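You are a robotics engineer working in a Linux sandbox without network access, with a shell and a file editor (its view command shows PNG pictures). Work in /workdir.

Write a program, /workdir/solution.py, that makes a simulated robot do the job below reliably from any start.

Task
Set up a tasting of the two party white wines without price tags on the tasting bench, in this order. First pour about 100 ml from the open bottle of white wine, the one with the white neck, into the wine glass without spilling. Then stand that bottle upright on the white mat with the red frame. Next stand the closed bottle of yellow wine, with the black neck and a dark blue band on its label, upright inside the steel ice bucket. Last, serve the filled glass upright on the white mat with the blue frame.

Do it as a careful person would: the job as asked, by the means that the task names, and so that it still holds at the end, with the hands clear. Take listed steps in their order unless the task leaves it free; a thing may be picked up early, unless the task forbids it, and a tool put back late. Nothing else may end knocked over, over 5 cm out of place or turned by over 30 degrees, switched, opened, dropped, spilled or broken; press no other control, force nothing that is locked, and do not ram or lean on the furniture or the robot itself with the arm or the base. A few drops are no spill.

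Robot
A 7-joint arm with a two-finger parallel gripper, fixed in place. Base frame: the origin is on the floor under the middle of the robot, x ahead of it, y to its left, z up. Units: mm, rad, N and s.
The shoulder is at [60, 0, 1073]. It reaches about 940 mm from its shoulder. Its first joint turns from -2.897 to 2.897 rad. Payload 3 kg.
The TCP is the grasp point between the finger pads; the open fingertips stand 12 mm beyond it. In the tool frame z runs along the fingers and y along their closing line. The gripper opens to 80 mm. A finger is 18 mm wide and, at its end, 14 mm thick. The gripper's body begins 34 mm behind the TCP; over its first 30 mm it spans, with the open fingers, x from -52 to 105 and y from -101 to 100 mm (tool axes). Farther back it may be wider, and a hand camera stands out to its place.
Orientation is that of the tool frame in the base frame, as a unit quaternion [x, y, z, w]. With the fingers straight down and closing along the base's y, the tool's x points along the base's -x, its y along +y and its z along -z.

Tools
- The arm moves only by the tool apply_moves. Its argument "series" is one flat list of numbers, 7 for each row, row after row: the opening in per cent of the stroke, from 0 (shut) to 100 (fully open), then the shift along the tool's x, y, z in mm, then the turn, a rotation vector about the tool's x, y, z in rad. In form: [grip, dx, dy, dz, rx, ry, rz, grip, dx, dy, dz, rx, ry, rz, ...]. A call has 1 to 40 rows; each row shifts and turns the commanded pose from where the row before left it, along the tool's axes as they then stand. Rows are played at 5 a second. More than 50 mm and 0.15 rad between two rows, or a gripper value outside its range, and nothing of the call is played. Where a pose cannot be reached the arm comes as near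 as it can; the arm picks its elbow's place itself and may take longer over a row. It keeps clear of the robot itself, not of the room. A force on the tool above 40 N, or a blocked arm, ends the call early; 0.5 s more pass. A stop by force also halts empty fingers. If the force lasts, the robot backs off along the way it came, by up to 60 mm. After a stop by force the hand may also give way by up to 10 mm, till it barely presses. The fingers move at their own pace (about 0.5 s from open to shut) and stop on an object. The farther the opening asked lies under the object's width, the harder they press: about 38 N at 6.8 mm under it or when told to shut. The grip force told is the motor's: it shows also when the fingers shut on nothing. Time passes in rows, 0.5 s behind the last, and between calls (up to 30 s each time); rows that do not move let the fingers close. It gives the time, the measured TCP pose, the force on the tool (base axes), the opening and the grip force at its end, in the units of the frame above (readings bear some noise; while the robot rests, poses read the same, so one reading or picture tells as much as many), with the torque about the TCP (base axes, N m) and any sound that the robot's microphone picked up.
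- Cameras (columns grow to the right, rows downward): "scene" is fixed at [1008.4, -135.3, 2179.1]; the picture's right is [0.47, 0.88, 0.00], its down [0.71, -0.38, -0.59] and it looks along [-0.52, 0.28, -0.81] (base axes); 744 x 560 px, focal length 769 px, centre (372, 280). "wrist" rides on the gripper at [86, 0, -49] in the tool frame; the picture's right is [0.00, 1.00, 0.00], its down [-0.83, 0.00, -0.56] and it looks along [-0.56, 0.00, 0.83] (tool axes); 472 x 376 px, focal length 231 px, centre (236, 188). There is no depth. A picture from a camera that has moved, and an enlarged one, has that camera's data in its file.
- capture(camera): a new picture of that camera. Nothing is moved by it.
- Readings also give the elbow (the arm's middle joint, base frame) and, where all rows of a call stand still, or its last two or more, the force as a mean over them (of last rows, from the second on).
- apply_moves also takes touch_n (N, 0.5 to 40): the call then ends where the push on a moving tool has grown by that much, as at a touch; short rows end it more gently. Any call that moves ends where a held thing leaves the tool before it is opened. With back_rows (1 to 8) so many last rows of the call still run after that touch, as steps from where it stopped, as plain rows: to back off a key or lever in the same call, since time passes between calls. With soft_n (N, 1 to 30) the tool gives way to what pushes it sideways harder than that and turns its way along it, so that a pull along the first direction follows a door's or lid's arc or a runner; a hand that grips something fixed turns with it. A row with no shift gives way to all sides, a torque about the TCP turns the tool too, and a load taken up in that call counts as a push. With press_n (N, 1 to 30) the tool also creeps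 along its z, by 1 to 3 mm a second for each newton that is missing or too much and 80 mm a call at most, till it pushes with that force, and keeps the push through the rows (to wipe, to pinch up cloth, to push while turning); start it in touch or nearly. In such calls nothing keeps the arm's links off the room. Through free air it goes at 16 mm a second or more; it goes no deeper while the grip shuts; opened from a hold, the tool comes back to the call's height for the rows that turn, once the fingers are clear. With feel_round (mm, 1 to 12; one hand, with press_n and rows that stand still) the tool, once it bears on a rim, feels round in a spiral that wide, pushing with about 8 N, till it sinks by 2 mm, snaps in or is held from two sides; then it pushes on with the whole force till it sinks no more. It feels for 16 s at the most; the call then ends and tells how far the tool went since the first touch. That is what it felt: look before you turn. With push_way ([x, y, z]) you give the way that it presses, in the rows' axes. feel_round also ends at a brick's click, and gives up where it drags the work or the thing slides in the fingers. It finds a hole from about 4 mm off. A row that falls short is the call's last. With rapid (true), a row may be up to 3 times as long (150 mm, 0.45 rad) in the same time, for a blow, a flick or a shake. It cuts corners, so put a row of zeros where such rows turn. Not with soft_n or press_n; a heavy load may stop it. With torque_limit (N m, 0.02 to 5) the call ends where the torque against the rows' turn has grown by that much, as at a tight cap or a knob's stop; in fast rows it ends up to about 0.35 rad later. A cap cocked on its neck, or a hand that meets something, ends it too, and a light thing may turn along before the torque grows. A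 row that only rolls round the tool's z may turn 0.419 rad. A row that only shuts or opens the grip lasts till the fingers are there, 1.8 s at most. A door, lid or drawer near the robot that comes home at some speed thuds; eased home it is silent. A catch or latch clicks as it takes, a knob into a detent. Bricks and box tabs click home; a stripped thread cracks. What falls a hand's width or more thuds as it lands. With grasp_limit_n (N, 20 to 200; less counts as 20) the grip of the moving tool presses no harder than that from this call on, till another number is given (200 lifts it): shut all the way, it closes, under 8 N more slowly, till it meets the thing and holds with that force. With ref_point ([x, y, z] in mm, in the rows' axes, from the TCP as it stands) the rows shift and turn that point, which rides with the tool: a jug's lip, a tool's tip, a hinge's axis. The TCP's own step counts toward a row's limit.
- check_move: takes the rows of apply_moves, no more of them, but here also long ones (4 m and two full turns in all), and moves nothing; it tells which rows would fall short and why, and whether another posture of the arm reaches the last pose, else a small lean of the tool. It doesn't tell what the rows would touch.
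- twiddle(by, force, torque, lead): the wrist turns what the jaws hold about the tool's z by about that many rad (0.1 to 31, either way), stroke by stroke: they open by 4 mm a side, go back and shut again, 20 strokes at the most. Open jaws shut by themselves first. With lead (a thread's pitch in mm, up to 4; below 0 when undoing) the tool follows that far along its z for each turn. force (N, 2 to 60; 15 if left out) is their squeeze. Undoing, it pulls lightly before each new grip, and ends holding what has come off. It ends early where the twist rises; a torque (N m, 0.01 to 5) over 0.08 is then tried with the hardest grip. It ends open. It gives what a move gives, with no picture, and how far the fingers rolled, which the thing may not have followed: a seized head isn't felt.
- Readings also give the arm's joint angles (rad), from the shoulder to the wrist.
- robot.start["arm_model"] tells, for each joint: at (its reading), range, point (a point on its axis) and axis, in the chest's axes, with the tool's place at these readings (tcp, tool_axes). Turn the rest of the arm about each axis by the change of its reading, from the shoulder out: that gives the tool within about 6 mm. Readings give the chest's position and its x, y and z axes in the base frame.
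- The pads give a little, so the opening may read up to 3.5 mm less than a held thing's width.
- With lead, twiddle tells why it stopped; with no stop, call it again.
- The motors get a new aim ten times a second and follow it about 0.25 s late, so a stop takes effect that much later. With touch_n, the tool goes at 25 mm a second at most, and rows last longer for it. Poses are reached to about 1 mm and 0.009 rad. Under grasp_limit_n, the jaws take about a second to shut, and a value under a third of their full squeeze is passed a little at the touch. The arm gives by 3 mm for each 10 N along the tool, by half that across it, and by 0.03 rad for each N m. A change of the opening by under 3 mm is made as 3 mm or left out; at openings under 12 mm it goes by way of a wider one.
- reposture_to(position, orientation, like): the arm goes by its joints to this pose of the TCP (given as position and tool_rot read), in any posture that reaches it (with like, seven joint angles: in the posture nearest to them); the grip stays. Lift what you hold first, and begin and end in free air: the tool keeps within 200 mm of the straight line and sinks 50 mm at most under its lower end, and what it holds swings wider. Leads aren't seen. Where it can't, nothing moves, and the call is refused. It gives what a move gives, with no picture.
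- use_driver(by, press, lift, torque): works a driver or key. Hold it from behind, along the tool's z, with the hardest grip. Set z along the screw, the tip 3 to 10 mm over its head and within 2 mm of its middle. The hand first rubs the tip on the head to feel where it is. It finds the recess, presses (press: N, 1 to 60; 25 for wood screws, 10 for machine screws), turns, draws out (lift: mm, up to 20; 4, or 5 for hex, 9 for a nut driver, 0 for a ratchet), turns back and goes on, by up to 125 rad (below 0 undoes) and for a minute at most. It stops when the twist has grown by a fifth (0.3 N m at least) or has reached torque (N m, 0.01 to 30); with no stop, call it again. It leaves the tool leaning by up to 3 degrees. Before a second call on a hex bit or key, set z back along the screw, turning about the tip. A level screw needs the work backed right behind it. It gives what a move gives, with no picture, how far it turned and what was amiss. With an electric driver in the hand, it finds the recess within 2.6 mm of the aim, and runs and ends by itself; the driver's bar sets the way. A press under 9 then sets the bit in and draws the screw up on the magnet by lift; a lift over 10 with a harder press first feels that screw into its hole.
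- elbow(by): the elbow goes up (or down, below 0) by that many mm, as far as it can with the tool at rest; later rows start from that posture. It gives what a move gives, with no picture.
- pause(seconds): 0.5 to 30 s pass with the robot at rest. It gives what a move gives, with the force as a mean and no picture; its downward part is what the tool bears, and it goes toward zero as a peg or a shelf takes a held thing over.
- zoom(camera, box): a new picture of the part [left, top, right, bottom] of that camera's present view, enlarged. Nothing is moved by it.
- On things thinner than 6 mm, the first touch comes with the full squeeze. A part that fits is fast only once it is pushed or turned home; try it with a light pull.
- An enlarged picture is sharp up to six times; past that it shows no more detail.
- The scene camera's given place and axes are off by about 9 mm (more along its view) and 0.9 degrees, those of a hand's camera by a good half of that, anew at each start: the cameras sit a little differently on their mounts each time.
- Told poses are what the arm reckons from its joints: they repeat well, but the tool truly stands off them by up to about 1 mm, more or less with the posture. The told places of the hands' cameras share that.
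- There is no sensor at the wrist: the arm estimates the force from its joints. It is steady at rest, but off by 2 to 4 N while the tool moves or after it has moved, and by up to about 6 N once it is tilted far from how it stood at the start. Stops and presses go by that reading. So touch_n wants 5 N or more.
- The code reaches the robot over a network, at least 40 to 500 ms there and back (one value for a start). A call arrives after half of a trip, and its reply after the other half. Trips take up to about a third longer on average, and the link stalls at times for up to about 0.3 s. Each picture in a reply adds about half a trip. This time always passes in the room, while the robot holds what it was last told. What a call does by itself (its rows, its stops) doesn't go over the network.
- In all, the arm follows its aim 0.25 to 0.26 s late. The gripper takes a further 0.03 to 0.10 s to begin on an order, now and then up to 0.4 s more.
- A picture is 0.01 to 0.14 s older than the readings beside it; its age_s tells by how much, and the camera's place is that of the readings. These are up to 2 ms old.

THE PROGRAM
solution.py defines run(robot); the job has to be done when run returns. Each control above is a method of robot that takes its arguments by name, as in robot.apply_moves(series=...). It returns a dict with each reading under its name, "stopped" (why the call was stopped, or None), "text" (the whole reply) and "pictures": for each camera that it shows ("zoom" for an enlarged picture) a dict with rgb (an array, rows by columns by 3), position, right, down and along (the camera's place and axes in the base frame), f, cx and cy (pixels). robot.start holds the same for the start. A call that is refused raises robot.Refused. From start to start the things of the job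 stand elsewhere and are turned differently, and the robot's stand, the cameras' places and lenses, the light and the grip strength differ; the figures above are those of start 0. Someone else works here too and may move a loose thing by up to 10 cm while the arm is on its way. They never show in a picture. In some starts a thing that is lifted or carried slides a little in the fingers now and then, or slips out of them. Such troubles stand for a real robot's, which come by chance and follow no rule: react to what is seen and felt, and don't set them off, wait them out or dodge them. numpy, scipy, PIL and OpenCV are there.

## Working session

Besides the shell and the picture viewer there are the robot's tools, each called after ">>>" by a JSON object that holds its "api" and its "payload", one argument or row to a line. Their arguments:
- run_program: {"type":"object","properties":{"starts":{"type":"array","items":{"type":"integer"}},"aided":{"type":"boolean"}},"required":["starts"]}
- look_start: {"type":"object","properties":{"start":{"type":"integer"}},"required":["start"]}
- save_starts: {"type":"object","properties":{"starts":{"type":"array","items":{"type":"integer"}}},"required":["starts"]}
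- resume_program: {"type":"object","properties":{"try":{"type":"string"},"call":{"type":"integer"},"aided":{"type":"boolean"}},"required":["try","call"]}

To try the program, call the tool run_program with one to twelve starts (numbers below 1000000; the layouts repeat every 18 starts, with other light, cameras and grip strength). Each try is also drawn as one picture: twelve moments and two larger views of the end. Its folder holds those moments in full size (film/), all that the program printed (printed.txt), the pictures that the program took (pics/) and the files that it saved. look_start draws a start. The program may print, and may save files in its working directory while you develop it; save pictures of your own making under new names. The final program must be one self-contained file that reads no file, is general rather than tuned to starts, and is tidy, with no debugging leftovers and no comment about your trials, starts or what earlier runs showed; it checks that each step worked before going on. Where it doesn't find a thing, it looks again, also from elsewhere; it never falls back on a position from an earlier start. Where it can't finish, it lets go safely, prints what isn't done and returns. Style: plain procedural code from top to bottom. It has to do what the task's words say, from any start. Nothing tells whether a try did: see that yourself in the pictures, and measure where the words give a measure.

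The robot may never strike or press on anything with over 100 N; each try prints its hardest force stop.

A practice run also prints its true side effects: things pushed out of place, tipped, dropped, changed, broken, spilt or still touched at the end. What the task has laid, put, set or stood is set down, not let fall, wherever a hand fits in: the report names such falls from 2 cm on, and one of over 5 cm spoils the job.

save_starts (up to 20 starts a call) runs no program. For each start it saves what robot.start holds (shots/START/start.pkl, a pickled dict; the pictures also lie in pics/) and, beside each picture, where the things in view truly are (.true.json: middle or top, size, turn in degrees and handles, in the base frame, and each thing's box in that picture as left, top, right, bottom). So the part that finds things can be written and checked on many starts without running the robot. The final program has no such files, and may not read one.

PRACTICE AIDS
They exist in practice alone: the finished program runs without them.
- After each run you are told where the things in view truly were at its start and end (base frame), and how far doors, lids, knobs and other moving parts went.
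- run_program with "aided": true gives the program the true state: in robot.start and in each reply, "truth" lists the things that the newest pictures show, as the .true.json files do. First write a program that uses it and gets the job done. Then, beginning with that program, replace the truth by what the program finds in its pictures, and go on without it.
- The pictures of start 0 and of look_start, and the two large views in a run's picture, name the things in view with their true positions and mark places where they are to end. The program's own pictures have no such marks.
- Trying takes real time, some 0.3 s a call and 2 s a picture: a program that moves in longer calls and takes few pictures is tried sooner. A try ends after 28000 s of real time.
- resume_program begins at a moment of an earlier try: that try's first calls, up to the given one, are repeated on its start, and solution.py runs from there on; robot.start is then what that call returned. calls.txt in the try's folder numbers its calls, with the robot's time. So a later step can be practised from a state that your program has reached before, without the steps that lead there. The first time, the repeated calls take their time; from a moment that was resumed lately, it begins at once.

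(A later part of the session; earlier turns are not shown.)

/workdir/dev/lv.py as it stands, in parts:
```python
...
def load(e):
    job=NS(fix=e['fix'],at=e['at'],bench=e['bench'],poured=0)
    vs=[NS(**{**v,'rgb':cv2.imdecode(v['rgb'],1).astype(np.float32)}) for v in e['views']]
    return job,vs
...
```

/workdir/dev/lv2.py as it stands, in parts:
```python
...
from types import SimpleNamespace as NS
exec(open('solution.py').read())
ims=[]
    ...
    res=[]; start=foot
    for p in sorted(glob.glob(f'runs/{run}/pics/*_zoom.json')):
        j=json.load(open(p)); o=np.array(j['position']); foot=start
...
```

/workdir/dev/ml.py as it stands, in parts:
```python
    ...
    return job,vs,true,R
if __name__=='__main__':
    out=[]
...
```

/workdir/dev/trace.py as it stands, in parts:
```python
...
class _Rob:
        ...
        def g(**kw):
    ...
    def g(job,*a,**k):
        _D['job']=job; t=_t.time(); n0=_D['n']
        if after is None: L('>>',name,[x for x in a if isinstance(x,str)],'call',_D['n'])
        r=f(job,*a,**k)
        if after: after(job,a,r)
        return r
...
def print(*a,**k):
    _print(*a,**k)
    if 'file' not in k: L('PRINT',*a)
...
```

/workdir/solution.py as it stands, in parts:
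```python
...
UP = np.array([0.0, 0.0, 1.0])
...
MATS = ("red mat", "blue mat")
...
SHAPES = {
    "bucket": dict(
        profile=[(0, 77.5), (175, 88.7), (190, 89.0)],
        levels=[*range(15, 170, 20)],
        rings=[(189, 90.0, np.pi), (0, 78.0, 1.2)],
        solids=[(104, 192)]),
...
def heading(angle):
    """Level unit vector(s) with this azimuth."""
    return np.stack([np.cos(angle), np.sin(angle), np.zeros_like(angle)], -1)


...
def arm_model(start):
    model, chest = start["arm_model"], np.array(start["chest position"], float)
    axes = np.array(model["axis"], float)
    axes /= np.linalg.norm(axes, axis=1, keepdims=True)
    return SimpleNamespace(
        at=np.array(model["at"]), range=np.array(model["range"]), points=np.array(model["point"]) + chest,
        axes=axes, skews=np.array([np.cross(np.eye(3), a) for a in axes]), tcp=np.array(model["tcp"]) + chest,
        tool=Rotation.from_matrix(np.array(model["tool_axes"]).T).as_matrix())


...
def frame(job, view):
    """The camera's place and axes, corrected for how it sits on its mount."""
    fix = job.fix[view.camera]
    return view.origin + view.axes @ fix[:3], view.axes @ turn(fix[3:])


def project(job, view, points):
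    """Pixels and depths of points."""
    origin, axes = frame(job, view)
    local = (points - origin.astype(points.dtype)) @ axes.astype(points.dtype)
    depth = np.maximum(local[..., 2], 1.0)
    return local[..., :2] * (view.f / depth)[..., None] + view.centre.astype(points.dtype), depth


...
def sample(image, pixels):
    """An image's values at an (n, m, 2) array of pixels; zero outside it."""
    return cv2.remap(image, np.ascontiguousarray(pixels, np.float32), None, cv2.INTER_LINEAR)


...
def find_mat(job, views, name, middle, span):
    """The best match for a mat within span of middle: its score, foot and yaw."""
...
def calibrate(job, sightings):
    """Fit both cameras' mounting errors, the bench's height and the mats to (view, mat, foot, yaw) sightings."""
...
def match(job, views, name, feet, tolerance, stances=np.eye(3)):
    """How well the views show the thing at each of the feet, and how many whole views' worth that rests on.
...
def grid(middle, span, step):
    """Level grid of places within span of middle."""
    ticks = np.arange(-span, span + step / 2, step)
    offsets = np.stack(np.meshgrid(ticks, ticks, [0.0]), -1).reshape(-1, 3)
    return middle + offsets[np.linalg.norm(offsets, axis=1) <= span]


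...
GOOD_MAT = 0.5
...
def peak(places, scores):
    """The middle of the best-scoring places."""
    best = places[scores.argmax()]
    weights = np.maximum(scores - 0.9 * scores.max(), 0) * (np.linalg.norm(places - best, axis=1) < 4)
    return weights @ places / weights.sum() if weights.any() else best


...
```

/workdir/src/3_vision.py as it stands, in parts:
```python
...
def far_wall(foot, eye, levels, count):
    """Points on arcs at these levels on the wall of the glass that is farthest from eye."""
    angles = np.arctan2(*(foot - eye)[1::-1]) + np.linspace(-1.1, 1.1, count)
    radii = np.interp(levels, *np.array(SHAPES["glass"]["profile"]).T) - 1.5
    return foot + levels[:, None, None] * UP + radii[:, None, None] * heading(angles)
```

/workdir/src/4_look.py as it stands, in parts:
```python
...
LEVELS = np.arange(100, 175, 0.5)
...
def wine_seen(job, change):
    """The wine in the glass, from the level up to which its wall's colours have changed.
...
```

View /workdir/pics/a.png

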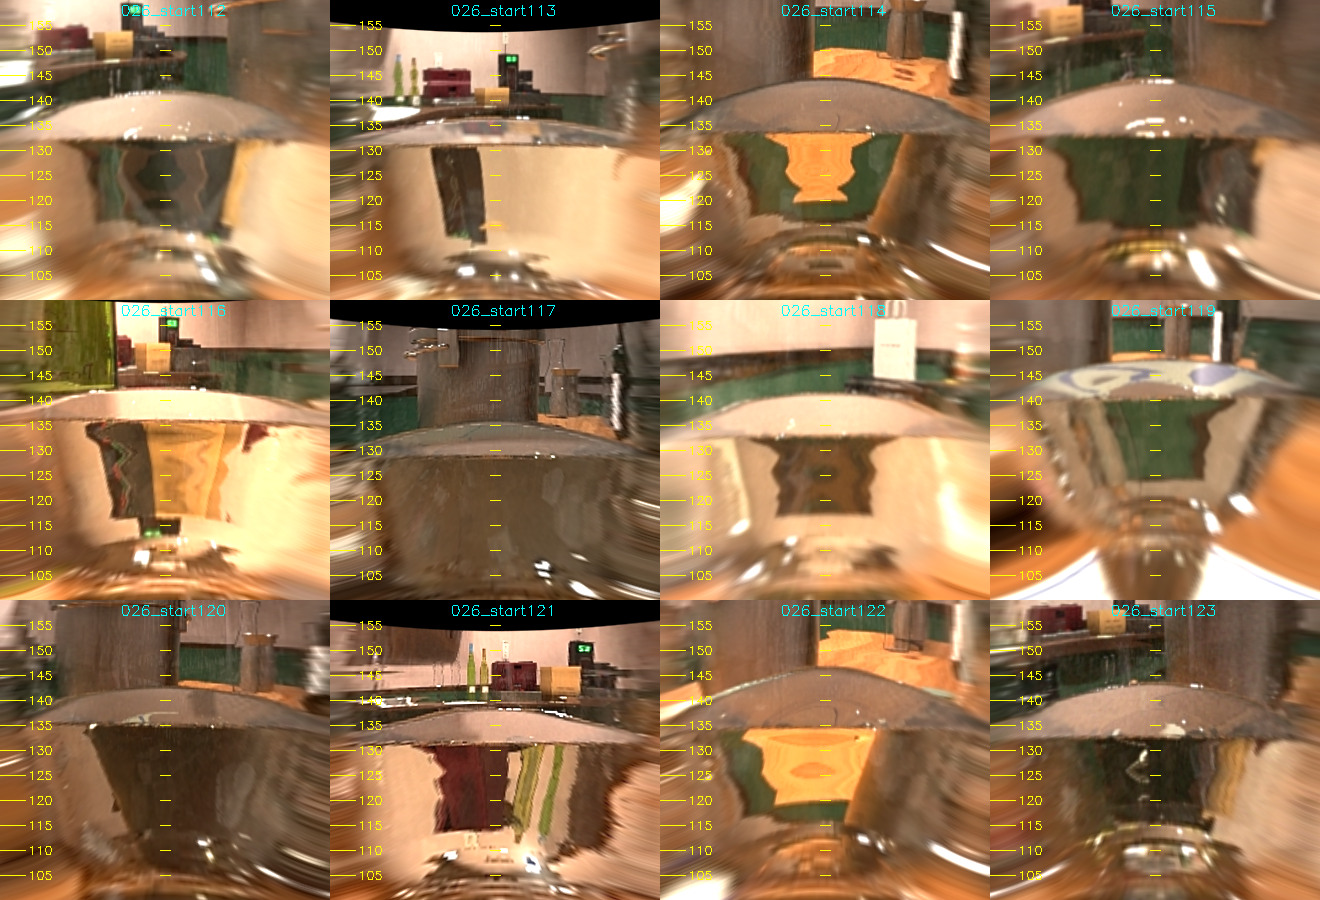

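```bash
cd /workdir && cat > dev/lv3.py <<'E'
"""levels from the pics/ of final-build runs, calibrated: lv3.py run:gx,gy,rx,ry,bx,by ..."""
import sys,json,glob,cv2,numpy as np
from types import SimpleNamespace as NS
from multiprocessing import Pool
exec(open('solution.py').read())
def view(p):
    j=json.load(open(p)); 
    return NS(p=p,camera=None,rgb=cv2.imread(p[:-4]+'png')[...,::-1].astype(np.float32),origin=np.array(j['position']),axes=np.column_stack([j['right'],j['down'],j['along']]),f=j['f'],centre=np.array([j['cx'],j['cy']])-.5,balls=np.array([[0,0,0,1.]]),owners=np.array(['robot']))
def one(arg):
    run,xy=arg.split(':'); g=np.array([*map(float,xy.split(','))]).reshape(3,2); g=np.column_stack([g,[930.]*3])
    eye=np.array(json.load(open(f'runs/{run}/pics/000_scene.json'))['position'])
    job=NS(fix={'wrist':np.zeros(6),'scene':np.zeros(6)},at={},bench=930.,poured=0)
    Z=sorted(glob.glob(f'runs/{run}/pics/*_zoom.json')); S=[]
    for p in Z[:12]:
        v=view(p); v.camera='scene' if np.linalg.norm(v.origin-eye)<1 else 'wrist'
        for name,m in zip(MATS,g[1:]):
            sc,foot,yaw=find_mat(job,[v],name,m,40)
            if sc>GOOD_MAT: S.append((v,name,foot,yaw))
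    err=calibrate(job,S); job.at={}
    res=[]
    for p in Z:
        j=json.load(open(p)); o=np.array(j['position']); foot=np.append(g[0,:2],job.bench)
        if not (o[2]<1110 and np.linalg.norm(o[:2]-foot[:2])<190 and (foot-o)[:2]@np.array(j['along'])[:2]/np.linalg.norm((foot-o)[:2])/np.linalg.norm(j['along'][:2])>.97): continue
        v=view(p); v.camera='wrist'
        for span,step,tol in ((6,2,1.5),(3,.5,.5)):
            feet=grid(foot,span,step)
            t,s=match(job,[v],'glass',feet,tol); sc=t/np.maximum(s,.7); foot=peak(feet,sc)
        res.append((sc.max(),p,v,foot))
    sc,p,v,foot=max(res,key=lambda r:r[0])
    o,_=frame(job,v); a=np.arctan2(*(o-foot)[1::-1])
    h,r=np.array(SHAPES['glass']['profile']).T
    z=np.arange(160,100,-.2); ang=np.linspace(-1.25,1.25,330)
    P=foot+z[:,None,None]*UP+(np.interp(z,h,r)-1.2)[:,None,None]*heading(a+ang)[None]
    im=np.clip(sample(v.rgb,project(job,v,P)[0])*1.5,0,255).astype(np.uint8).copy()
    for k in range(105,160,5):
        y=int((160-k)/.2); cv2.line(im,(0,y),(25,y),(255,255,0)); cv2.line(im,(160,y),(170,y),(255,255,0)); cv2.putText(im,str(k),(28,y+4),0,.4,(255,255,0))
    cv2.putText(im,run,(120,15),0,.5,(0,255,255)); print(run,len(S),round(err,2),p[-13:],(foot-g[0]).round(1),sc.round(2),flush=True)
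    return im
if __name__=='__main__':
    ims=Pool(4).map(one,sys.argv[1:])
    while len(ims)%4: ims.append(ims[0]*0)
    cv2.imwrite('pics/a.png',np.vstack([np.hstack(ims[i:i+4]) for i in range(0,len(ims),4)])[...,::-1])
E
python dev/lv3.py 026_start112:398,375,193,547,219,354 026_start113:383,553,403,711,443,443 026_start114:334,404,257,689,414,470 026_start115:425,435,214,643,315,390 026_start116:143,595,274,682,199,375 026_start117:329,459,409,659,305,327 026_start118:410,556,273,648,391,401 026_start119:508,131,705,310,560,-49 026_start120:223,440,254,682,293,349 026_start121:426,493,352,636,378,280 026_start122:188,482,296,716,401,486 026_start123:252,477,308,607,320,336
```

```text
026_start112 13 0.11 310_zoom.json [ 1.2 -0.  -0. ] 0.38
026_start113 6 0.18 291_zoom.json [0.2 1.4 0. ] 0.34
026_start114 10 0.08 354_zoom.json [-0.1  1.1 -0. ] 0.53
026_start115 13 0.13 287_zoom.json [ 1.3 -0.3 -0.1] 0.37
026_start116 11 0.09 446_zoom.json [-0.1 -0.3 -0. ] 0.45
026_start117 10 0.12 290_zoom.json [-0.4  2.1  0. ] 0.46
026_start118 9 0.05 279_zoom.json [-0.   0.1 -0.2] 0.35
026_start119 10 0.1 288_zoom.json [-2.1  0.2  0. ] 0.3
026_start120 10 0.09 286_zoom.json [ 0.3  0.9 -0. ] 0.39
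026_start121 10 0.14 262_zoom.json [ 0.9 -1.1 -0. ] 0.42
026_start122 12 0.07 375_zoom.json [-0.5  0.4  0. ] 0.44
026_start123 10 0.1 335_zoom.json [ 1.8  1.3 -0. ] 0.36
```

View /workdir/pics/a.png

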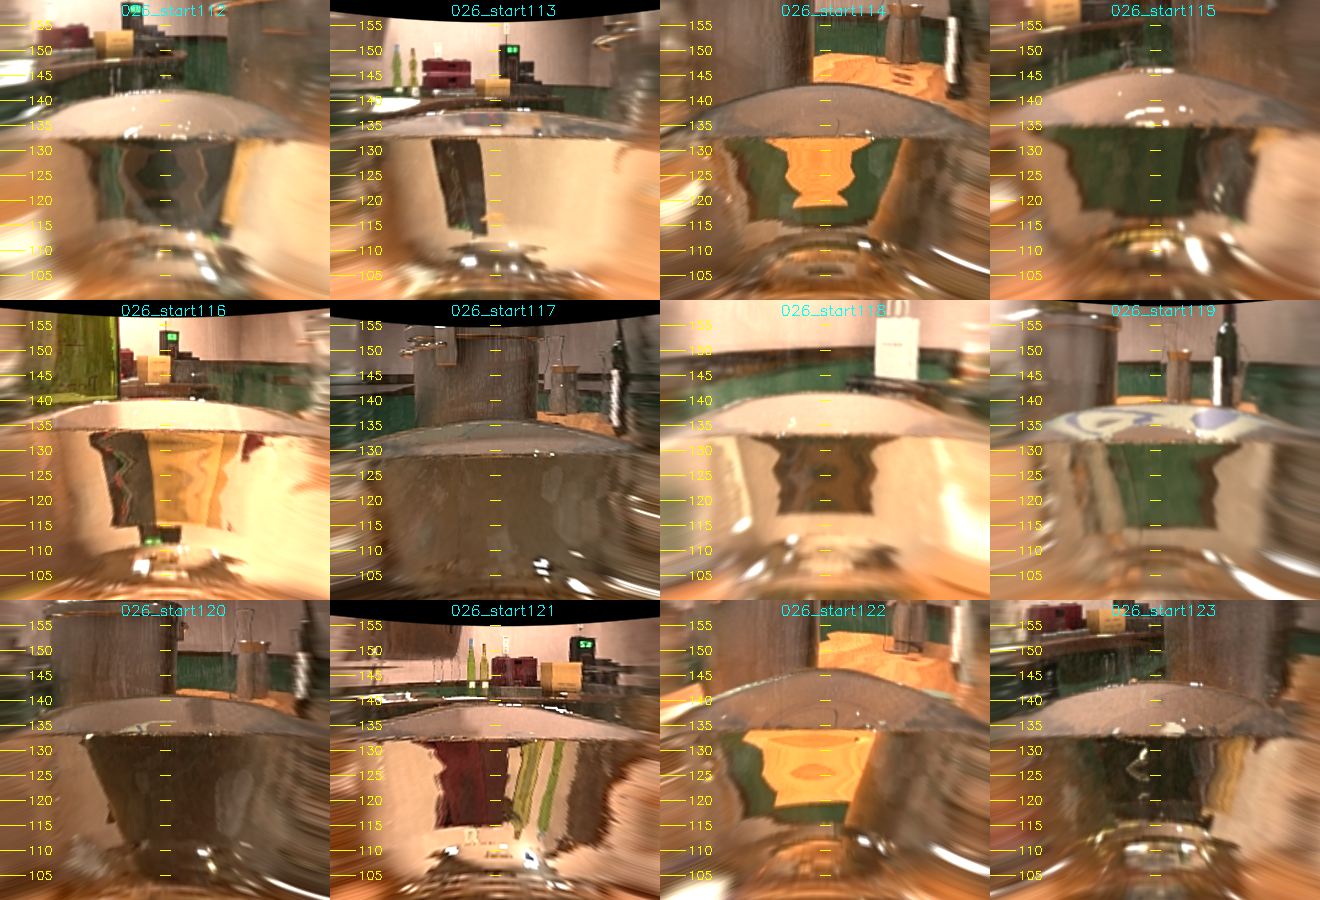

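```bash
cd /workdir && python - <<'E'
import cv2,numpy as np
a=[cv2.imread(f'runs/026_start{s}/pics/{n}_zoom.png') for s,n in ((117,290),(116,446),(121,262),(113,291))]
print([x.shape for x in a])
a=[np.clip(cv2.resize(x,(708,564))*1.4,0,255).astype(np.uint8) for x in a]
cv2.imwrite('pics/b.png',np.vstack([np.hstack(a[:2]),np.hstack(a[2:])]))
E
awk '{printf "%s:%s:%s ", $1,$2,substr($4,1,2)}' runs/026_start117/calls.txt | fold -w 200 | sed -n 4,14p
```

```text
[(376, 472, 3), (376, 472, 3), (376, 472, 3), (376, 472, 3)]
46.2:ap 58:48.1:ap 59:48.2:zo 60:52.2:ap 61:52.2:zo 62:52.4:zo 63:52.5:zo 64:52.8:zo 65:52.9:zo 66:53.1:zo 67:53.3:zo 68:53.5:zo 69:57.8:ap 70:57.9:zo 71:58.0:zo 72:58.2:zo 73:58.4:zo 74:58.5:zo 75:64
.0:ap 76:64.1:zo 77:64.3:zo 78:64.5:zo 79:64.7:zo 80:66.0:ap 81:66.1:zo 82:67.1:ap 83:68.2:pa 84:69.2:pa 85:70.3:pa 86:71.3:pa 87:71.4:zo 88:72.2:ap 89:73.3:pa 90:74.3:pa 91:75.4:pa 92:76.5:pa 93:76.5
:zo 94:77.3:ap 95:78.4:pa 96:79.5:pa 97:80.5:pa 98:81.6:pa 99:81.6:zo 100:82.5:ap 101:83.5:pa 102:84.6:pa 103:85.6:pa 104:86.7:pa 105:86.8:zo 106:87.6:ap 107:88.6:pa 108:89.7:pa 109:90.8:pa 110:91.8:p
a 111:91.9:zo 112:92.7:ap 113:93.7:pa 114:94.8:pa 115:95.8:pa 116:96.9:pa 117:97.0:zo 118:97.8:ap 119:98.9:pa 120:99.9:pa 121:101.0:pa 122:102.0:pa 123:102.1:zo 124:102.9:ap 125:104.0:pa 126:105.0:pa 
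127:106.1:pa 128:107.2:pa 129:107.2:zo 130:108.0:ap 131:109.1:pa 132:110.2:pa 133:111.2:pa 134:112.3:pa 135:112.3:zo 136:113.2:ap 137:114.2:pa 138:114.3:zo 139:115.4:pa 140:115.5:zo 141:116.6:pa 142:1
16.6:zo 143:117.7:pa 144:117.8:zo 145:119.2:ap 146:121.3:pa 147:126.8:ap 148:127.9:ap 149:128.0:zo 150:128.1:zo 151:128.4:zo 152:128.6:zo 153:128.8:zo 154:129.8:ap 155:129.9:zo 156:130.0:zo 157:130.1:
zo 158:130.4:zo 159:130.6:zo 160:130.8:zo 161:136.3:ap 162:136.4:zo 163:136.5:zo 164:136.7:zo 165:136.8:zo 166:136.9:zo 167:137.2:zo 168:137.4:zo 169:137.6:zo 170:137.8:zo 171:138.0:zo 172:138.2:zo 17
3:138.4:zo 174:143.3:ap 175:143.3:zo 176:143.5:zo 177:143.7:zo 178:143.8:zo 179:144.0:zo 180:144.2:zo 181:144.4:zo 182:145.9:ap 183:147.3:pa 184:155.5:ap 185:157.2:ap 186:161.2:ap 187:163.7:ap 188:165
.7:ap 189:168.1:ap 190:170.0:re 191:171.8:re 192:171.9:zo 193:172.0:zo 194:172.2:zo 195:172.3:zo 196:175.3:re 197:177.3:re 198:179.5:ap 199:179.6:zo 200:179.7:zo 201:179.9:zo 202:180.0:zo 203:180.2:zo
 204:182.3:ap 205:182.3:zo 206:182.5:zo 207:182.7:zo 208:182.8:zo 209:183.0:zo 210:184.1:ap 211:187.0:ap 212:188.4:ap 213:190.4:ap 214:190.4:zo 215:194.4:ap 216:194.5:zo 217:194.6:zo 218:194.8:zo 219:
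195.0:zo 220:198.7:ap 221:198.7:zo 222:198.9:zo 223:199.1:zo 224:203.2:ap 225:203.2:zo 226:203.4:zo 227:203.6:zo 228:203.8:zo 229:204.8:ap 230:206.2:pa 231:214.9:ap 232:216.2:pa 233:220.2:ap 234:222.4
```

View /workdir/pics/b.png

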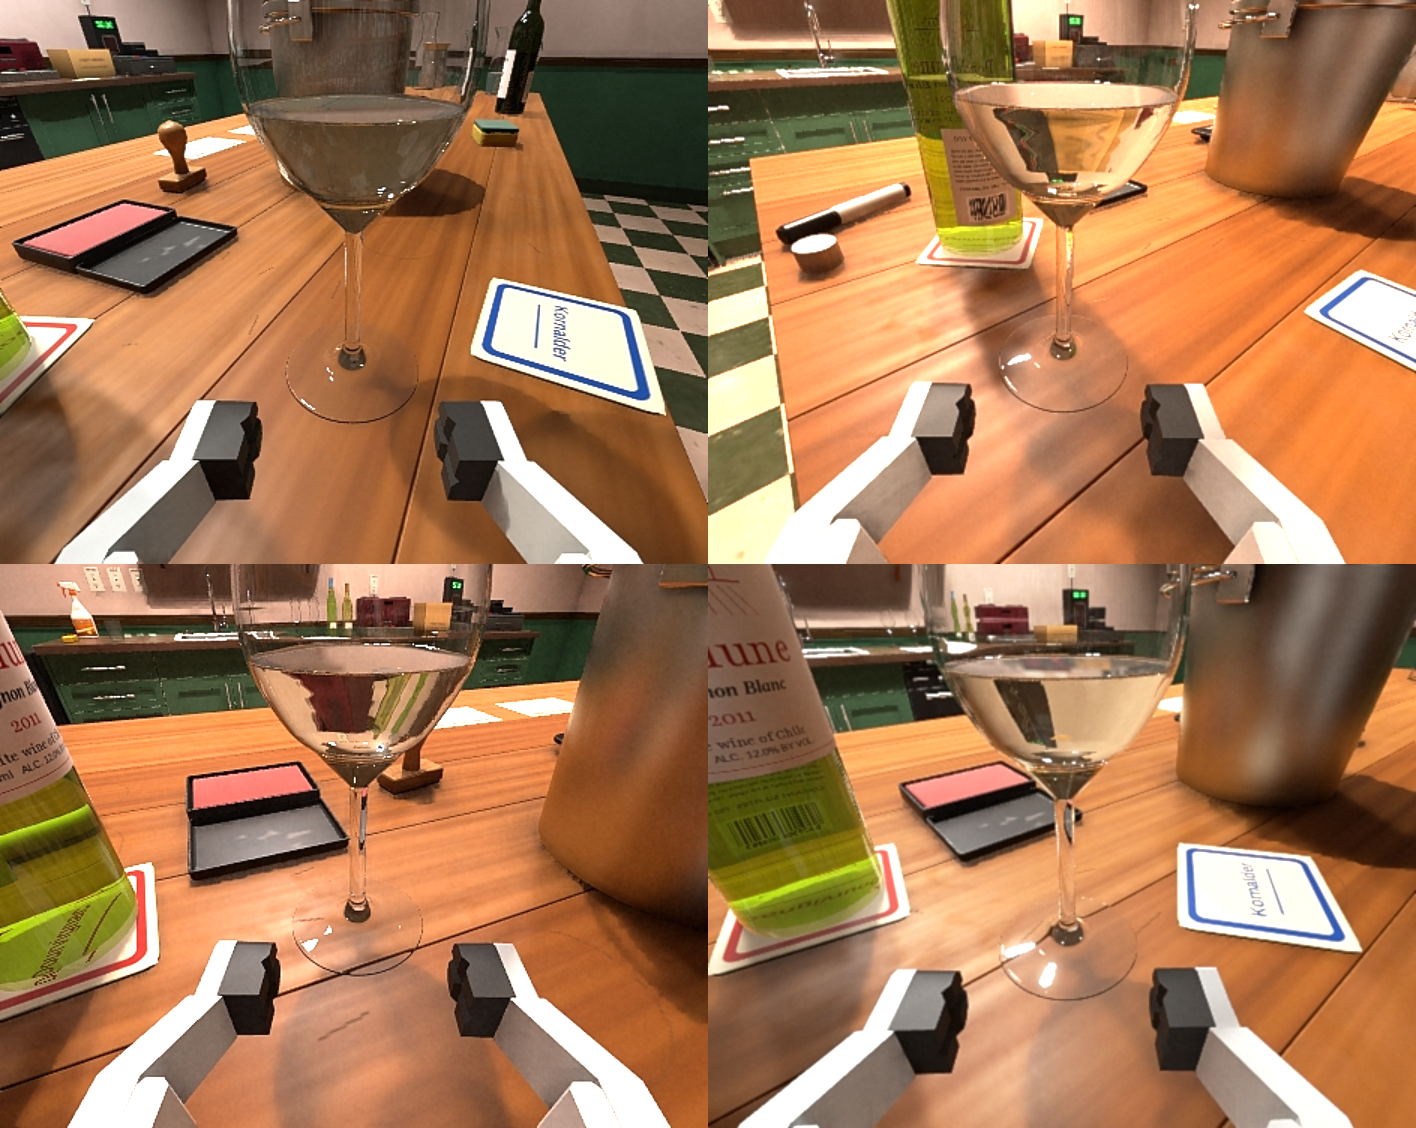

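```bash
cd /workdir && cat > dev/lv4.py <<'E'
"""scene-camera wall strips during the pour of a final-build run"""
import sys,json,glob,cv2,numpy as np
from types import SimpleNamespace as NS
exec(open('dev/lv3.py').read().split("def one")[0])
def cal(run,g):
    eye=np.array(json.load(open(f'runs/{run}/pics/000_scene.json'))['position'])
    job=NS(fix={'wrist':np.zeros(6),'scene':np.zeros(6)},at={},bench=930.,poured=0)
    Z=sorted(glob.glob(f'runs/{run}/pics/*_zoom.json')); S=[]
    for p in Z[:12]:
        v=view(p); v.camera='scene' if np.linalg.norm(v.origin-eye)<1 else 'wrist'
        for name,m in zip(MATS,g[1:]):
            sc,foot,yaw=find_mat(job,[v],name,m,40)
            if sc>GOOD_MAT: S.append((v,name,foot,yaw))
    calibrate(job,S); job.at={}
    return job,eye,Z
run,xy=sys.argv[1].split(':'); g=np.array([*map(float,xy.split(','))]).reshape(3,2); g=np.column_stack([g,[930.]*3])
job,eye,Z=cal(run,g); foot=np.append(g[0,:2],job.bench)
ims=[];rows=[];first=True;empty=None
for p in Z:
    j=json.load(open(p))
    if np.linalg.norm(np.array(j['position'])-eye)>1: continue
    v=view(p); v.camera='scene'
    px=project(job,v,np.array([foot+110*UP]))[0][0]
    if np.linalg.norm(px-np.array(v.rgb.shape[1::-1])/2)>60: continue
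    if first:
        for span,step,tol in ((6,2,1.5),(3,.5,.5)):
            feet=grid(foot,span,step); t,s=match(job,[v],'glass',feet,tol); foot=peak(feet,t/np.maximum(s,.5))
        print('foot',foot-g[0]); first=False
    wall=far_wall(foot,frame(job,v)[0],LEVELS,60)
    col=sample(cv2.GaussianBlur(np.log(v.rgb+15),(0,0),0.0004*v.f),project(job,v,wall)[0])
    im=cv2.resize(sample(v.rgb,project(job,v,wall)[0])[::-1],(130,300)); im=np.clip(im*1.3,0,255).astype(np.uint8)
    for k in range(110,175,10): y=int((174.5-k)*4)+1; cv2.line(im,(0,y),(8,y),(255,255,0)); cv2.putText(im,str(k),(10,y+4),0,.3,(255,255,0))
    cv2.putText(im,p[-13:-10]+' f%d'%v.f,(30,12),0,.35,(0,255,255)); ims.append(im); rows.append((p[-13:-10],col,v))
a,b=map(int,sys.argv[2:4]); keep=[i for i,r in enumerate(rows) if a<=int(r[0])<=b]
print([r[0] for r in rows])
ims=[ims[i] for i in keep]
if len(sys.argv)>4:
    e=[r[1] for r in rows if int(r[0])==int(sys.argv[4])][0]
    for i in keep:
        out=None
        for job.poured in (30,90): out=out or wine_seen(job,rows[i][1]-e)
        print(rows[i][0],out)
while len(ims)%11: ims.append(ims[0]*0)
cv2.imwrite('pics/a.png',np.vstack([np.hstack(ims[i:i+11]) for i in range(0,len(ims),11)])[...,::-1])
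E
python dev/lv4.py 026_start117:329,459,409,659,305,327 70 175
```

```text
foot [1.01458589e-01 3.25741867e+00 8.81452750e-04]
['032', '048', '060', '073', '083', '089', '092', '099', '106', '113', '120', '127', '134', '141', '148', '155', '158', '160', '162', '164', '174', '181', '191', '192', '204', '230', '236', '246', '251', '256', '289']
```

View /workdir/pics/a.png

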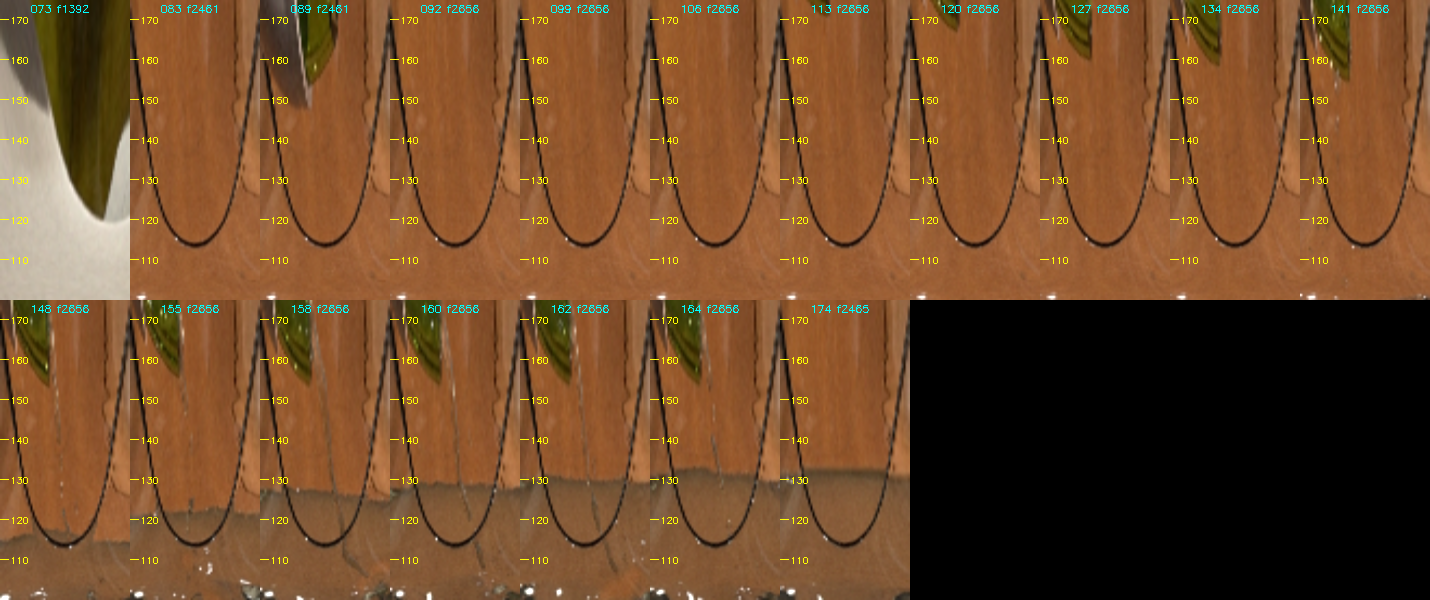

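```bash
cd /workdir && cat > dev/lv5.py <<'E'
"""level over time in the pours of final-build runs"""
import sys
src=open('dev/lv4.py').read().split("run,xy=sys")[0]; exec(src)
def one(arg):
    run,xy=arg.split(':'); g=np.array([*map(float,xy.split(','))]).reshape(3,2); g=np.column_stack([g,[930.]*3])
    job,eye,Z=cal(run,g); foot=np.append(g[0,:2],job.bench)
    C=[l.split() for l in open(f'runs/{run}/calls.txt') if l[0].isdigit()]
    zi=[i for i,c in enumerate(C) if c[3]=='zoom']; assert len(zi)==len(Z),(len(zi),len(Z))
    ps=[i for i,c in enumerate(C) if c[3]=='pause']
    # the pour: the longest cluster of pauses
    cl=np.split(ps,np.where(np.diff(ps)>4)[0]+1); cl=max(cl,key=len)
    out=[];first=True;empty=None
    for i,p in zip(zi,Z):
        j=json.load(open(p))
        if np.linalg.norm(np.array(j['position'])-eye)>1: continue
        v=view(p); v.camera='scene'
        px=project(job,v,np.array([foot+110*UP]))[0][0]
        if np.linalg.norm(px-np.array(v.rgb.shape[1::-1])/2)>60: continue
        if first:
            for span,step,tol in ((6,2,1.5),(3,.5,.5)):
                feet=grid(foot,span,step); t,s=match(job,[v],'glass',feet,tol); foot=peak(feet,t/np.maximum(s,.5))
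            first=False
        if i<cl[0]-3 or i>cl[-1]+25: continue
        wall=far_wall(foot,frame(job,v)[0],LEVELS,60)
        col=sample(cv2.GaussianBlur(np.log(v.rgb+15),(0,0),0.0004*v.f),project(job,v,wall)[0])
        if empty is None: empty=col
        s=None
        for job.poured in (30,90): s=s or wine_seen(job,col-empty)
        if s: out.append(f"{float(C[i][1])-float(C[cl[-1]][1]):.1f}:{s:.0f}")
    aps=[f"{float(C[i][1])-float(C[cl[-1]][1]):.1f}" for i in range(cl[0],cl[-1]) if C[i][3]=='apply_moves'][-4:]
    return run[-3:]+' moves '+' '.join(aps)+' | '+' '.join(out[-11:])
print('\n'.join(Pool(4).map(one,sys.argv[1:])))
E
echo 026_start112:398,375,193,547,219,354 026_start113:383,553,403,711,443,443 026_start114:334,404,257,689,414,470 026_start115:425,435,214,643,315,390 026_start116:143,595,274,682,199,375 026_start117:329,459,409,659,305,327 026_start118:410,556,273,648,391,401 026_start119:508,131,705,310,560,-49 026_start120:223,440,254,682,293,349 026_start121:426,493,352,636,378,280 026_start122:188,482,296,716,401,486 026_start123:252,477,308,607,320,336 > dev/r026.txt; python dev/lv5.py $(cat dev/r026.txt); cat dev/trace.py | head -80
```

```text
112 moves -22.4 -15.3 -8.4 -2.4 | -30.8:10 -23.6:36 -16.5:62 -13.6:74 -11.6:72 -9.7:74 -6.7:88 -4.8:91 -4.2:99 9.8:99
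113 moves -17.2 -12.1 -7.1 -2.0 | 
114 moves -26.5 -20.8 -15.1 -2.1 | -27.5:10 -21.8:36 -16.0:72 -13.8:80 -12.3:84 -10.9:86 -9.5:91 -8.1:88 -6.7:91 -5.2:93 -3.8:95
115 moves -28.6 -23.4 -18.1 -2.1 | -12.4:76 -11.1:82 -9.9:88 -8.6:88 -7.3:93 -6.1:95 -4.8:95 -3.6:97 7.7:95 14.7:95 20.5:95
116 moves -22.3 -14.6 -7.0 -2.5 | -31.3:8 -23.7:33 -16.0:74 -12.7:84 -10.6:88 -8.4:91 -5.1:99 -4.5:104 9.9:106 15.7:106 23.1:106
117 moves -18.4 -13.3 -8.1 -2.1 | -14.1:29 -9.0:50 -7.0:66 -5.8:74 -4.7:80 -3.5:86 7.3:91 9.3:91
118 moves -24.2 -18.2 -12.1 -2.2 | -19.2:12 -13.2:33 -7.2:84 -5.7:91 -4.2:95 -3.8:97 8.5:99
119 moves -25.0 -17.5 -10.2 -2.4 | -26.3:8 -19.0:43 -11.5:60 -8.4:76 -6.4:86 -4.4:97 24.7:99
120 moves -23.6 -17.6 -5.5 -2.2 | -18.6:35 -12.6:72 -11.1:70 -9.6:76 -8.1:78 -6.5:80 -4.1:95 -3.8:95 9.1:102 13.1:102 19.2:104
121 moves -16.4 -11.3 -6.1 -2.1 | -17.2:8 -12.1:26 -6.9:62 -4.9:82 -3.7:91 -3.5:93 7.5:95 12.9:95 17.7:95
122 moves -18.8 -12.8 -7.2 -2.1 | -19.8:25 -13.8:70 -11.3:78 -9.8:82 -8.2:86 -5.8:91 -4.1:104 -3.8:104
123 moves -18.9 -13.7 -8.4 -2.1 | -14.5:21 -9.3:53 -7.2:68 -6.0:76 -4.8:86 -3.5:93 7.8:95 11.3:95 16.6:93

# ======== dev instrumentation
INJECT=0
import time as _t, pickle as _pk, traceback as _tb
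np.set_printoptions(precision=1,suppress=True,linewidth=200)
_LOG=open('trace.txt','w'); _D={'truth':{}, 'n':0,'views':[],'pour':[],'rt':{}}
def L(*a): print(*a,file=_LOG,flush=True)
def _names(things):
    out={}
    for t in things or []:
        c=np.array(t.get('centre',t.get('top')),float); n=t['name']
        if n=='white wine bottle':
            prev=_D['truth']; h=t['size'][2]
            n='open bottle' if h<294.5 else 'closed bottle'
        elif n=='wine glass': n='glass'
        elif n=='ice bucket': n='bucket'; c[2]=934
        elif n=='beer mat':
            job=_D.get('job'); 
            if job is None or 'red mat' not in job.at: continue
            n=min(MATS,key=lambda m:np.linalg.norm(_D['truth'].get(m,(job.at[m],))[0][:2]-c[:2]))
        out[n]=(c,t.get('tilt',0),t.get('foot_top_z'))
    return out
class _Rob:
    def __init__(s,r): s._r=r; s.start=r.start; s.Refused=r.Refused; _D['truth'].update(_names(r.start.get('truth')))
    def __getattr__(s,k):
        f=getattr(s._r,k)
        def g(**kw):
            _D['n']+=1
            t0=_t.time()
            try: r=f(**kw); x=_D['rt'].setdefault(k+kw.get('camera',''),[0,0]); x[0]+=1; x[1]+=round(_t.time()-t0,2)
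            except s.Refused as e: L('#',_D['n'],k,'REFUSED',e); raise
            job=_D.get('job')
            if 'position' in r:
                extra=[l for l in r['text'].split('\n') if not l.startswith(('time_s','position','tool_rot','wrist_force','ft_t','width','grip_f','joint','elbow','chest','mean f'))]
                L('#',_D['n'],k[:5],len(kw.get('series',[]))//7,'t',r['time_s'],r['position'],'F',r.get('mean force',r['wrist_force']),'T',r['ft_torque'],'w',r['width'],r['grip_force'],'q',r['joint angles'] if k!='pause' else '',extra or '')
            for n,(c,tilt,fz) in _names(r.get('truth')).items():
                old=_D['truth'].get(n)
                if job is not None and job.load is not None and job.load.name==n:
                    if 'position' in r:
                        R=Rotation.from_quat(r['tool_rot']).as_matrix(); loc=R.T@(c-r['position'])
                        if np.linalg.norm(loc-_D.get('loc',0))>1.8: L('   INHAND',n,loc,'tilt',tilt); _D['loc']=loc
                elif old is not None and (np.linalg.norm(c-old[0])>1.5 or abs(tilt-old[1])>1): L('   MOVED',n,old[0],'->',c,'tilt',tilt,'at call',_D['n'])
                _D['truth'][n]=(c,tilt,fz)
            return r
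        return g
def _wrap(name,after):
    f=globals()[name]
    def g(job,*a,**k):
        _D['job']=job; t=_t.time(); n0=_D['n']
        if after is None: L('>>',name,[x for x in a if isinstance(x,str)],'call',_D['n'])
        r=f(job,*a,**k)
        if after: after(job,a,r)
        return r
    globals()[name]=g
def _err(n,foot):
    t=_D['truth'].get(n); return (foot[:2]-t[0][:2]) if t else ''
_cu=close_ups
def close_ups(job,name,foot,reach,*a):
    v=_cu(job,name,foot,reach,*a); _D['last']=v
    _D['views'].append(dict(n=_D['n'],name=name,foot=foot,reach=reach,at=dict(job.at),truth=dict(_D['truth']),fix=job.fix,bench=job.bench,reading={k:x for k,x in job.reading.items() if k not in('pictures','truth')},load=job.load and vars(job.load).copy(),
        views=[{**vars(x),'rgb':cv2.imencode('.jpg',x.rgb.astype(np.uint8),[1,96])[1]} for x in v]))
    return v
_wrap('judge',lambda job,a,r:L('   judge',a[0],'call',_D['n'],''.join(v.camera[0] for v in _D['last']),None if r[0] is None else '%.2f'%r[0],r[1],'err',_err(a[0],r[1])))
_wrap('calibrate',lambda job,a,r:L('   calib %.2f'%r,len(a[0]),'bench %.1f'%job.bench,job.fix['wrist']*np.repeat([1,1000],3),job.fix['scene']*np.repeat([1,1000],3)))
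_wrap('choose',lambda job,a,r:L('   choose',a[0].name,a[1],'total %.1f'%r[0].total,'rel %.0f'%np.degrees(r[0].route[-1][3]-polar(job.at[a[0].name])[1]),'spot',r[1]))
_wrap('measure_load',lambda job,a,r:L('   load',job.load.name,r,job.load.foot,'lean %.1f'%np.degrees(upright_pitch(job.load)-job.load.grasp.pitch),'mid',job.load.foot+{'o':146.5,'c':148,'g':102.5}[job.load.name[0]]*job.load.axis,'true',_D.get('loc'),'call',_D['n']))
_wrap('watch_flow',lambda job,a,r:L('   flow tilt %.2f poured %.1f rate %.2f t %.1f'%(np.degrees(job.pose[5]),job.poured,r,job.reading['time_s'])))
_wrap('wine_seen',lambda job,a,r:L('   seen',r and '%.1f'%r,'weighed %.1f'%job.poured,'call',_D['n']))
_wrap('recheck',lambda job,a,r:r is True or L('   RECHECK',a[0],r))
_print=print
def print(*a,**k):
    _print(*a,**k)
    if 'file' not in k: L('PRINT',*a)
for _n in ('survey','pick','put','pour','touch_down','withdraw','find_again','bring','free_hand','park','holds_well'): _wrap(_n,None)
if INJECT:
    def _shift(job,name):
        for _ in range(50):
            p=job.at[name]+heading(_D['rng'].uniform(0,6.28))*_D['rng'].uniform(50,100)
            if all(np.linalg.norm(p-f)>(100 if 'bucket' not in (n,name) else 160) for n,f in job.at.items() if n!=name) and 380<polar(p)[0]<760:
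                L('INJECT',name,job.at[name],'->',p); job.at[name]=p; return
```

```bash
cd /workdir && for s in 114 116; do echo == $s; awk '{printf "%s:%s:%s ", $1,$2,substr($4,1,2)}' runs/026_start$s/calls.txt | sed -E 's/([0-9]+:[0-9.]+:zo )+/z /g' | fold -w 220 | tail -n 9; echo; done; python - <<'E'
import json,glob
for s in (114,116):
    print(s,[(p[-14:-11],round(json.load(open(p))['position'][2])) for p in sorted(glob.glob(f'runs/026_start{s}/pics/*_wrist.json'))][-62:])
E
```

```text
== 114
:ap z 66:61.3:ap z 79:70.7:ap z 84:73.0:ap z 86:74.1:ap 87:75.2:pa 88:76.4:pa 89:77.5:pa 90:78.7:pa z 92:79.8:ap 93:81.0:pa 94:82.1:pa 95:83.3:pa 96:84.4:pa z 98:85.5:ap 99:86.7:pa 100:87.8:pa 101:89.0:pa 102:90.2:pa z 1
04:91.3:ap 105:92.4:pa 106:93.6:pa 107:94.7:pa 108:95.9:pa z 110:97.0:ap 111:98.1:pa 112:99.3:pa 113:100.5:pa 114:101.6:pa z 116:102.7:ap 117:103.9:pa 118:105.0:pa 119:106.2:pa 120:107.4:pa z 122:108.5:ap 123:109.7:pa 12
4:110.8:pa 125:112.0:pa 126:113.1:pa z 128:114.2:ap 129:115.4:pa 130:116.5:pa 131:117.7:pa 132:118.8:pa z 134:119.9:ap 135:121.1:pa 136:122.2:pa 137:123.4:pa 138:124.5:pa z 140:125.7:ap 141:126.8:pa 142:128.0:pa 143:129.
1:pa 144:130.3:pa z 146:131.4:ap 147:132.6:pa 148:133.7:pa 149:134.8:pa 150:136.0:pa z 152:137.1:ap 153:138.3:pa z 155:139.7:pa z 157:141.1:pa z 159:142.5:pa z 161:144.0:pa z 163:145.4:pa z 165:146.8:pa z 167:148.2:pa z 
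169:150.1:ap 170:152.2:pa 171:158.1:ap 172:159.2:ap z 184:166.0:ap z 198:174.6:ap z 207:178.7:ap 208:180.1:pa 209:185.5:ap 210:187.0:pa 211:188.4:ap 212:191.3:ap 213:194.4:ap 214:197.0:ap 215:199.1:ap 216:202.2:ap 217:20
4.1:re 218:205.9:re z 223:210.3:re 224:212.3:re 225:214.3:ap z 231:218.0:ap z 237:220.5:ap 238:223.6:ap 239:225.0:ap 240:226.8:ap 241:229.4:ap 242:230.3:ap 243:233.0:ap 244:234.2:ap 245:236.3:ap 246:238.3:re 247:240.4:re
 z 250:243.2:re z 253:246.1:re z 256:248.5:re z 259:252.2:re 260:254.4:re 261:256.4:ap z 267:260.1:ap z 273:262.5:ap 274:265.6:ap 275:267.0:ap 276:269.1:ap z 278:274.0:ap z 283:278.9:ap z 287:283.9:ap z 292:286.8:ap 293:
288.3:pa 294:294.4:ap 295:297.2:ap 296:298.1:ap 297:300.8:ap 298:302.6:ap 299:304.5:ap 300:306.5:re 301:308.6:re z 306:312.2:re 307:318.6:ap 308:320.6:ap z 312:325.0:ap z 317:327.0:ap 318:330.1:ap 319:331.9:ap 320:334.1:
ap z 322:338.5:ap z 325:341.2:ap z 328:345.9:ap z 334:349.1:ap 335:350.5:pa 336:355.9:ap 337:357.3:pa 338:358.7:ap 339:360.8:ap 340:361.6:ap 341:364.3:ap 342:367.6:ap 343:369.2:ap 344:371.1:re 345:373.1:re z 
== 116
222.9:pa 152:224.3:pa 153:225.8:pa 154:227.2:pa z 156:229.1:ap 157:230.5:pa 158:232.0:pa 159:233.4:pa 160:234.8:pa z 162:236.7:ap 163:238.1:pa 164:239.6:pa 165:241.1:pa 166:242.5:pa z 168:244.4:ap 169:245.8:pa 170:247.3:
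pa 171:248.7:pa 172:250.2:pa z 174:252.1:ap 175:253.5:pa 176:254.9:pa 177:256.4:pa 178:257.8:pa z 180:259.7:ap 181:261.1:pa 182:262.6:pa 183:264.0:pa 184:265.5:pa z 186:267.4:ap 187:268.8:pa z 189:271.0:pa z 191:273.1:pa
 z 193:275.0:ap 194:276.4:pa z 197:279.5:ap 198:282.0:pa 199:288.1:ap 200:289.9:ap z 205:295.8:ap z 210:303.1:ap z 215:308.2:ap 216:309.9:pa 217:314.4:ap 218:316.2:pa 219:317.8:ap 220:320.0:ap 221:323.4:ap 222:326.3:ap 2
23:328.7:ap 224:333.0:ap 225:335.2:re 226:341.9:ap z 229:347.2:re 230:349.4:re 231:352.6:ap z 243:363.2:ap z 254:372.1:ap 255:375.5:ap 256:377.4:ap 257:379.8:ap z 259:384.6:ap z 265:393.2:ap z 271:401.3:ap z 282:410.6:ap
 283:412.4:pa 284:416.8:ap 285:418.5:pa 286:420.3:ap 287:422.9:ap 288:424.0:ap 289:426.9:ap 290:429.1:ap 291:431.4:ap 292:433.8:re 293:436.1:re z 298:441.7:re 299:447.9:ap 300:451.6:ap z 306:457.7:ap z 312:462.5:ap 313:4
65.9:ap 314:467.6:ap 315:469.9:ap 316:473.0:ap 317:474.2:ap 318:477.1:ap 319:478.7:ap 320:482.2:ap 321:484.5:re 322:486.9:re z 325:490.4:re z 328:493.4:re z 331:497.2:re z 334:501.4:re 335:503.7:re 336:507.5:ap z 342:513
.6:ap z 348:518.4:ap 349:521.7:ap 350:523.5:ap 351:525.9:ap z 353:530.5:ap z 358:537.5:ap z 362:544.0:ap z 367:549.0:ap 368:550.7:pa 369:556.4:ap 370:558.1:pa 371:559.9:ap 372:562.0:ap 373:563.1:ap 374:566.1:ap 375:568.2
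:ap 376:570.8:ap 377:573.1:re 378:575.4:re z 383:581.0:re 384:587.1:ap 385:590.9:ap z 389:596.9:ap z 394:600.9:ap 395:604.2:ap 396:606.2:ap 397:608.5:ap z 399:613.4:ap z 407:622.3:ap z 410:628.3:ap z 416:634.0:ap 417:635
.7:pa 418:641.9:ap 419:644.2:ap 420:645.3:ap 421:648.3:ap 422:652.1:ap 423:655.3:ap 424:657.5:re 425:659.7:re z 
114 [('000', 1518), ('001', 1518), ('006', 1438), ('012', 1439), ('018', 1439)]
116 [('000', 1478), ('001', 1478), ('008', 1438), ('014', 1438), ('020', 1438)]
```

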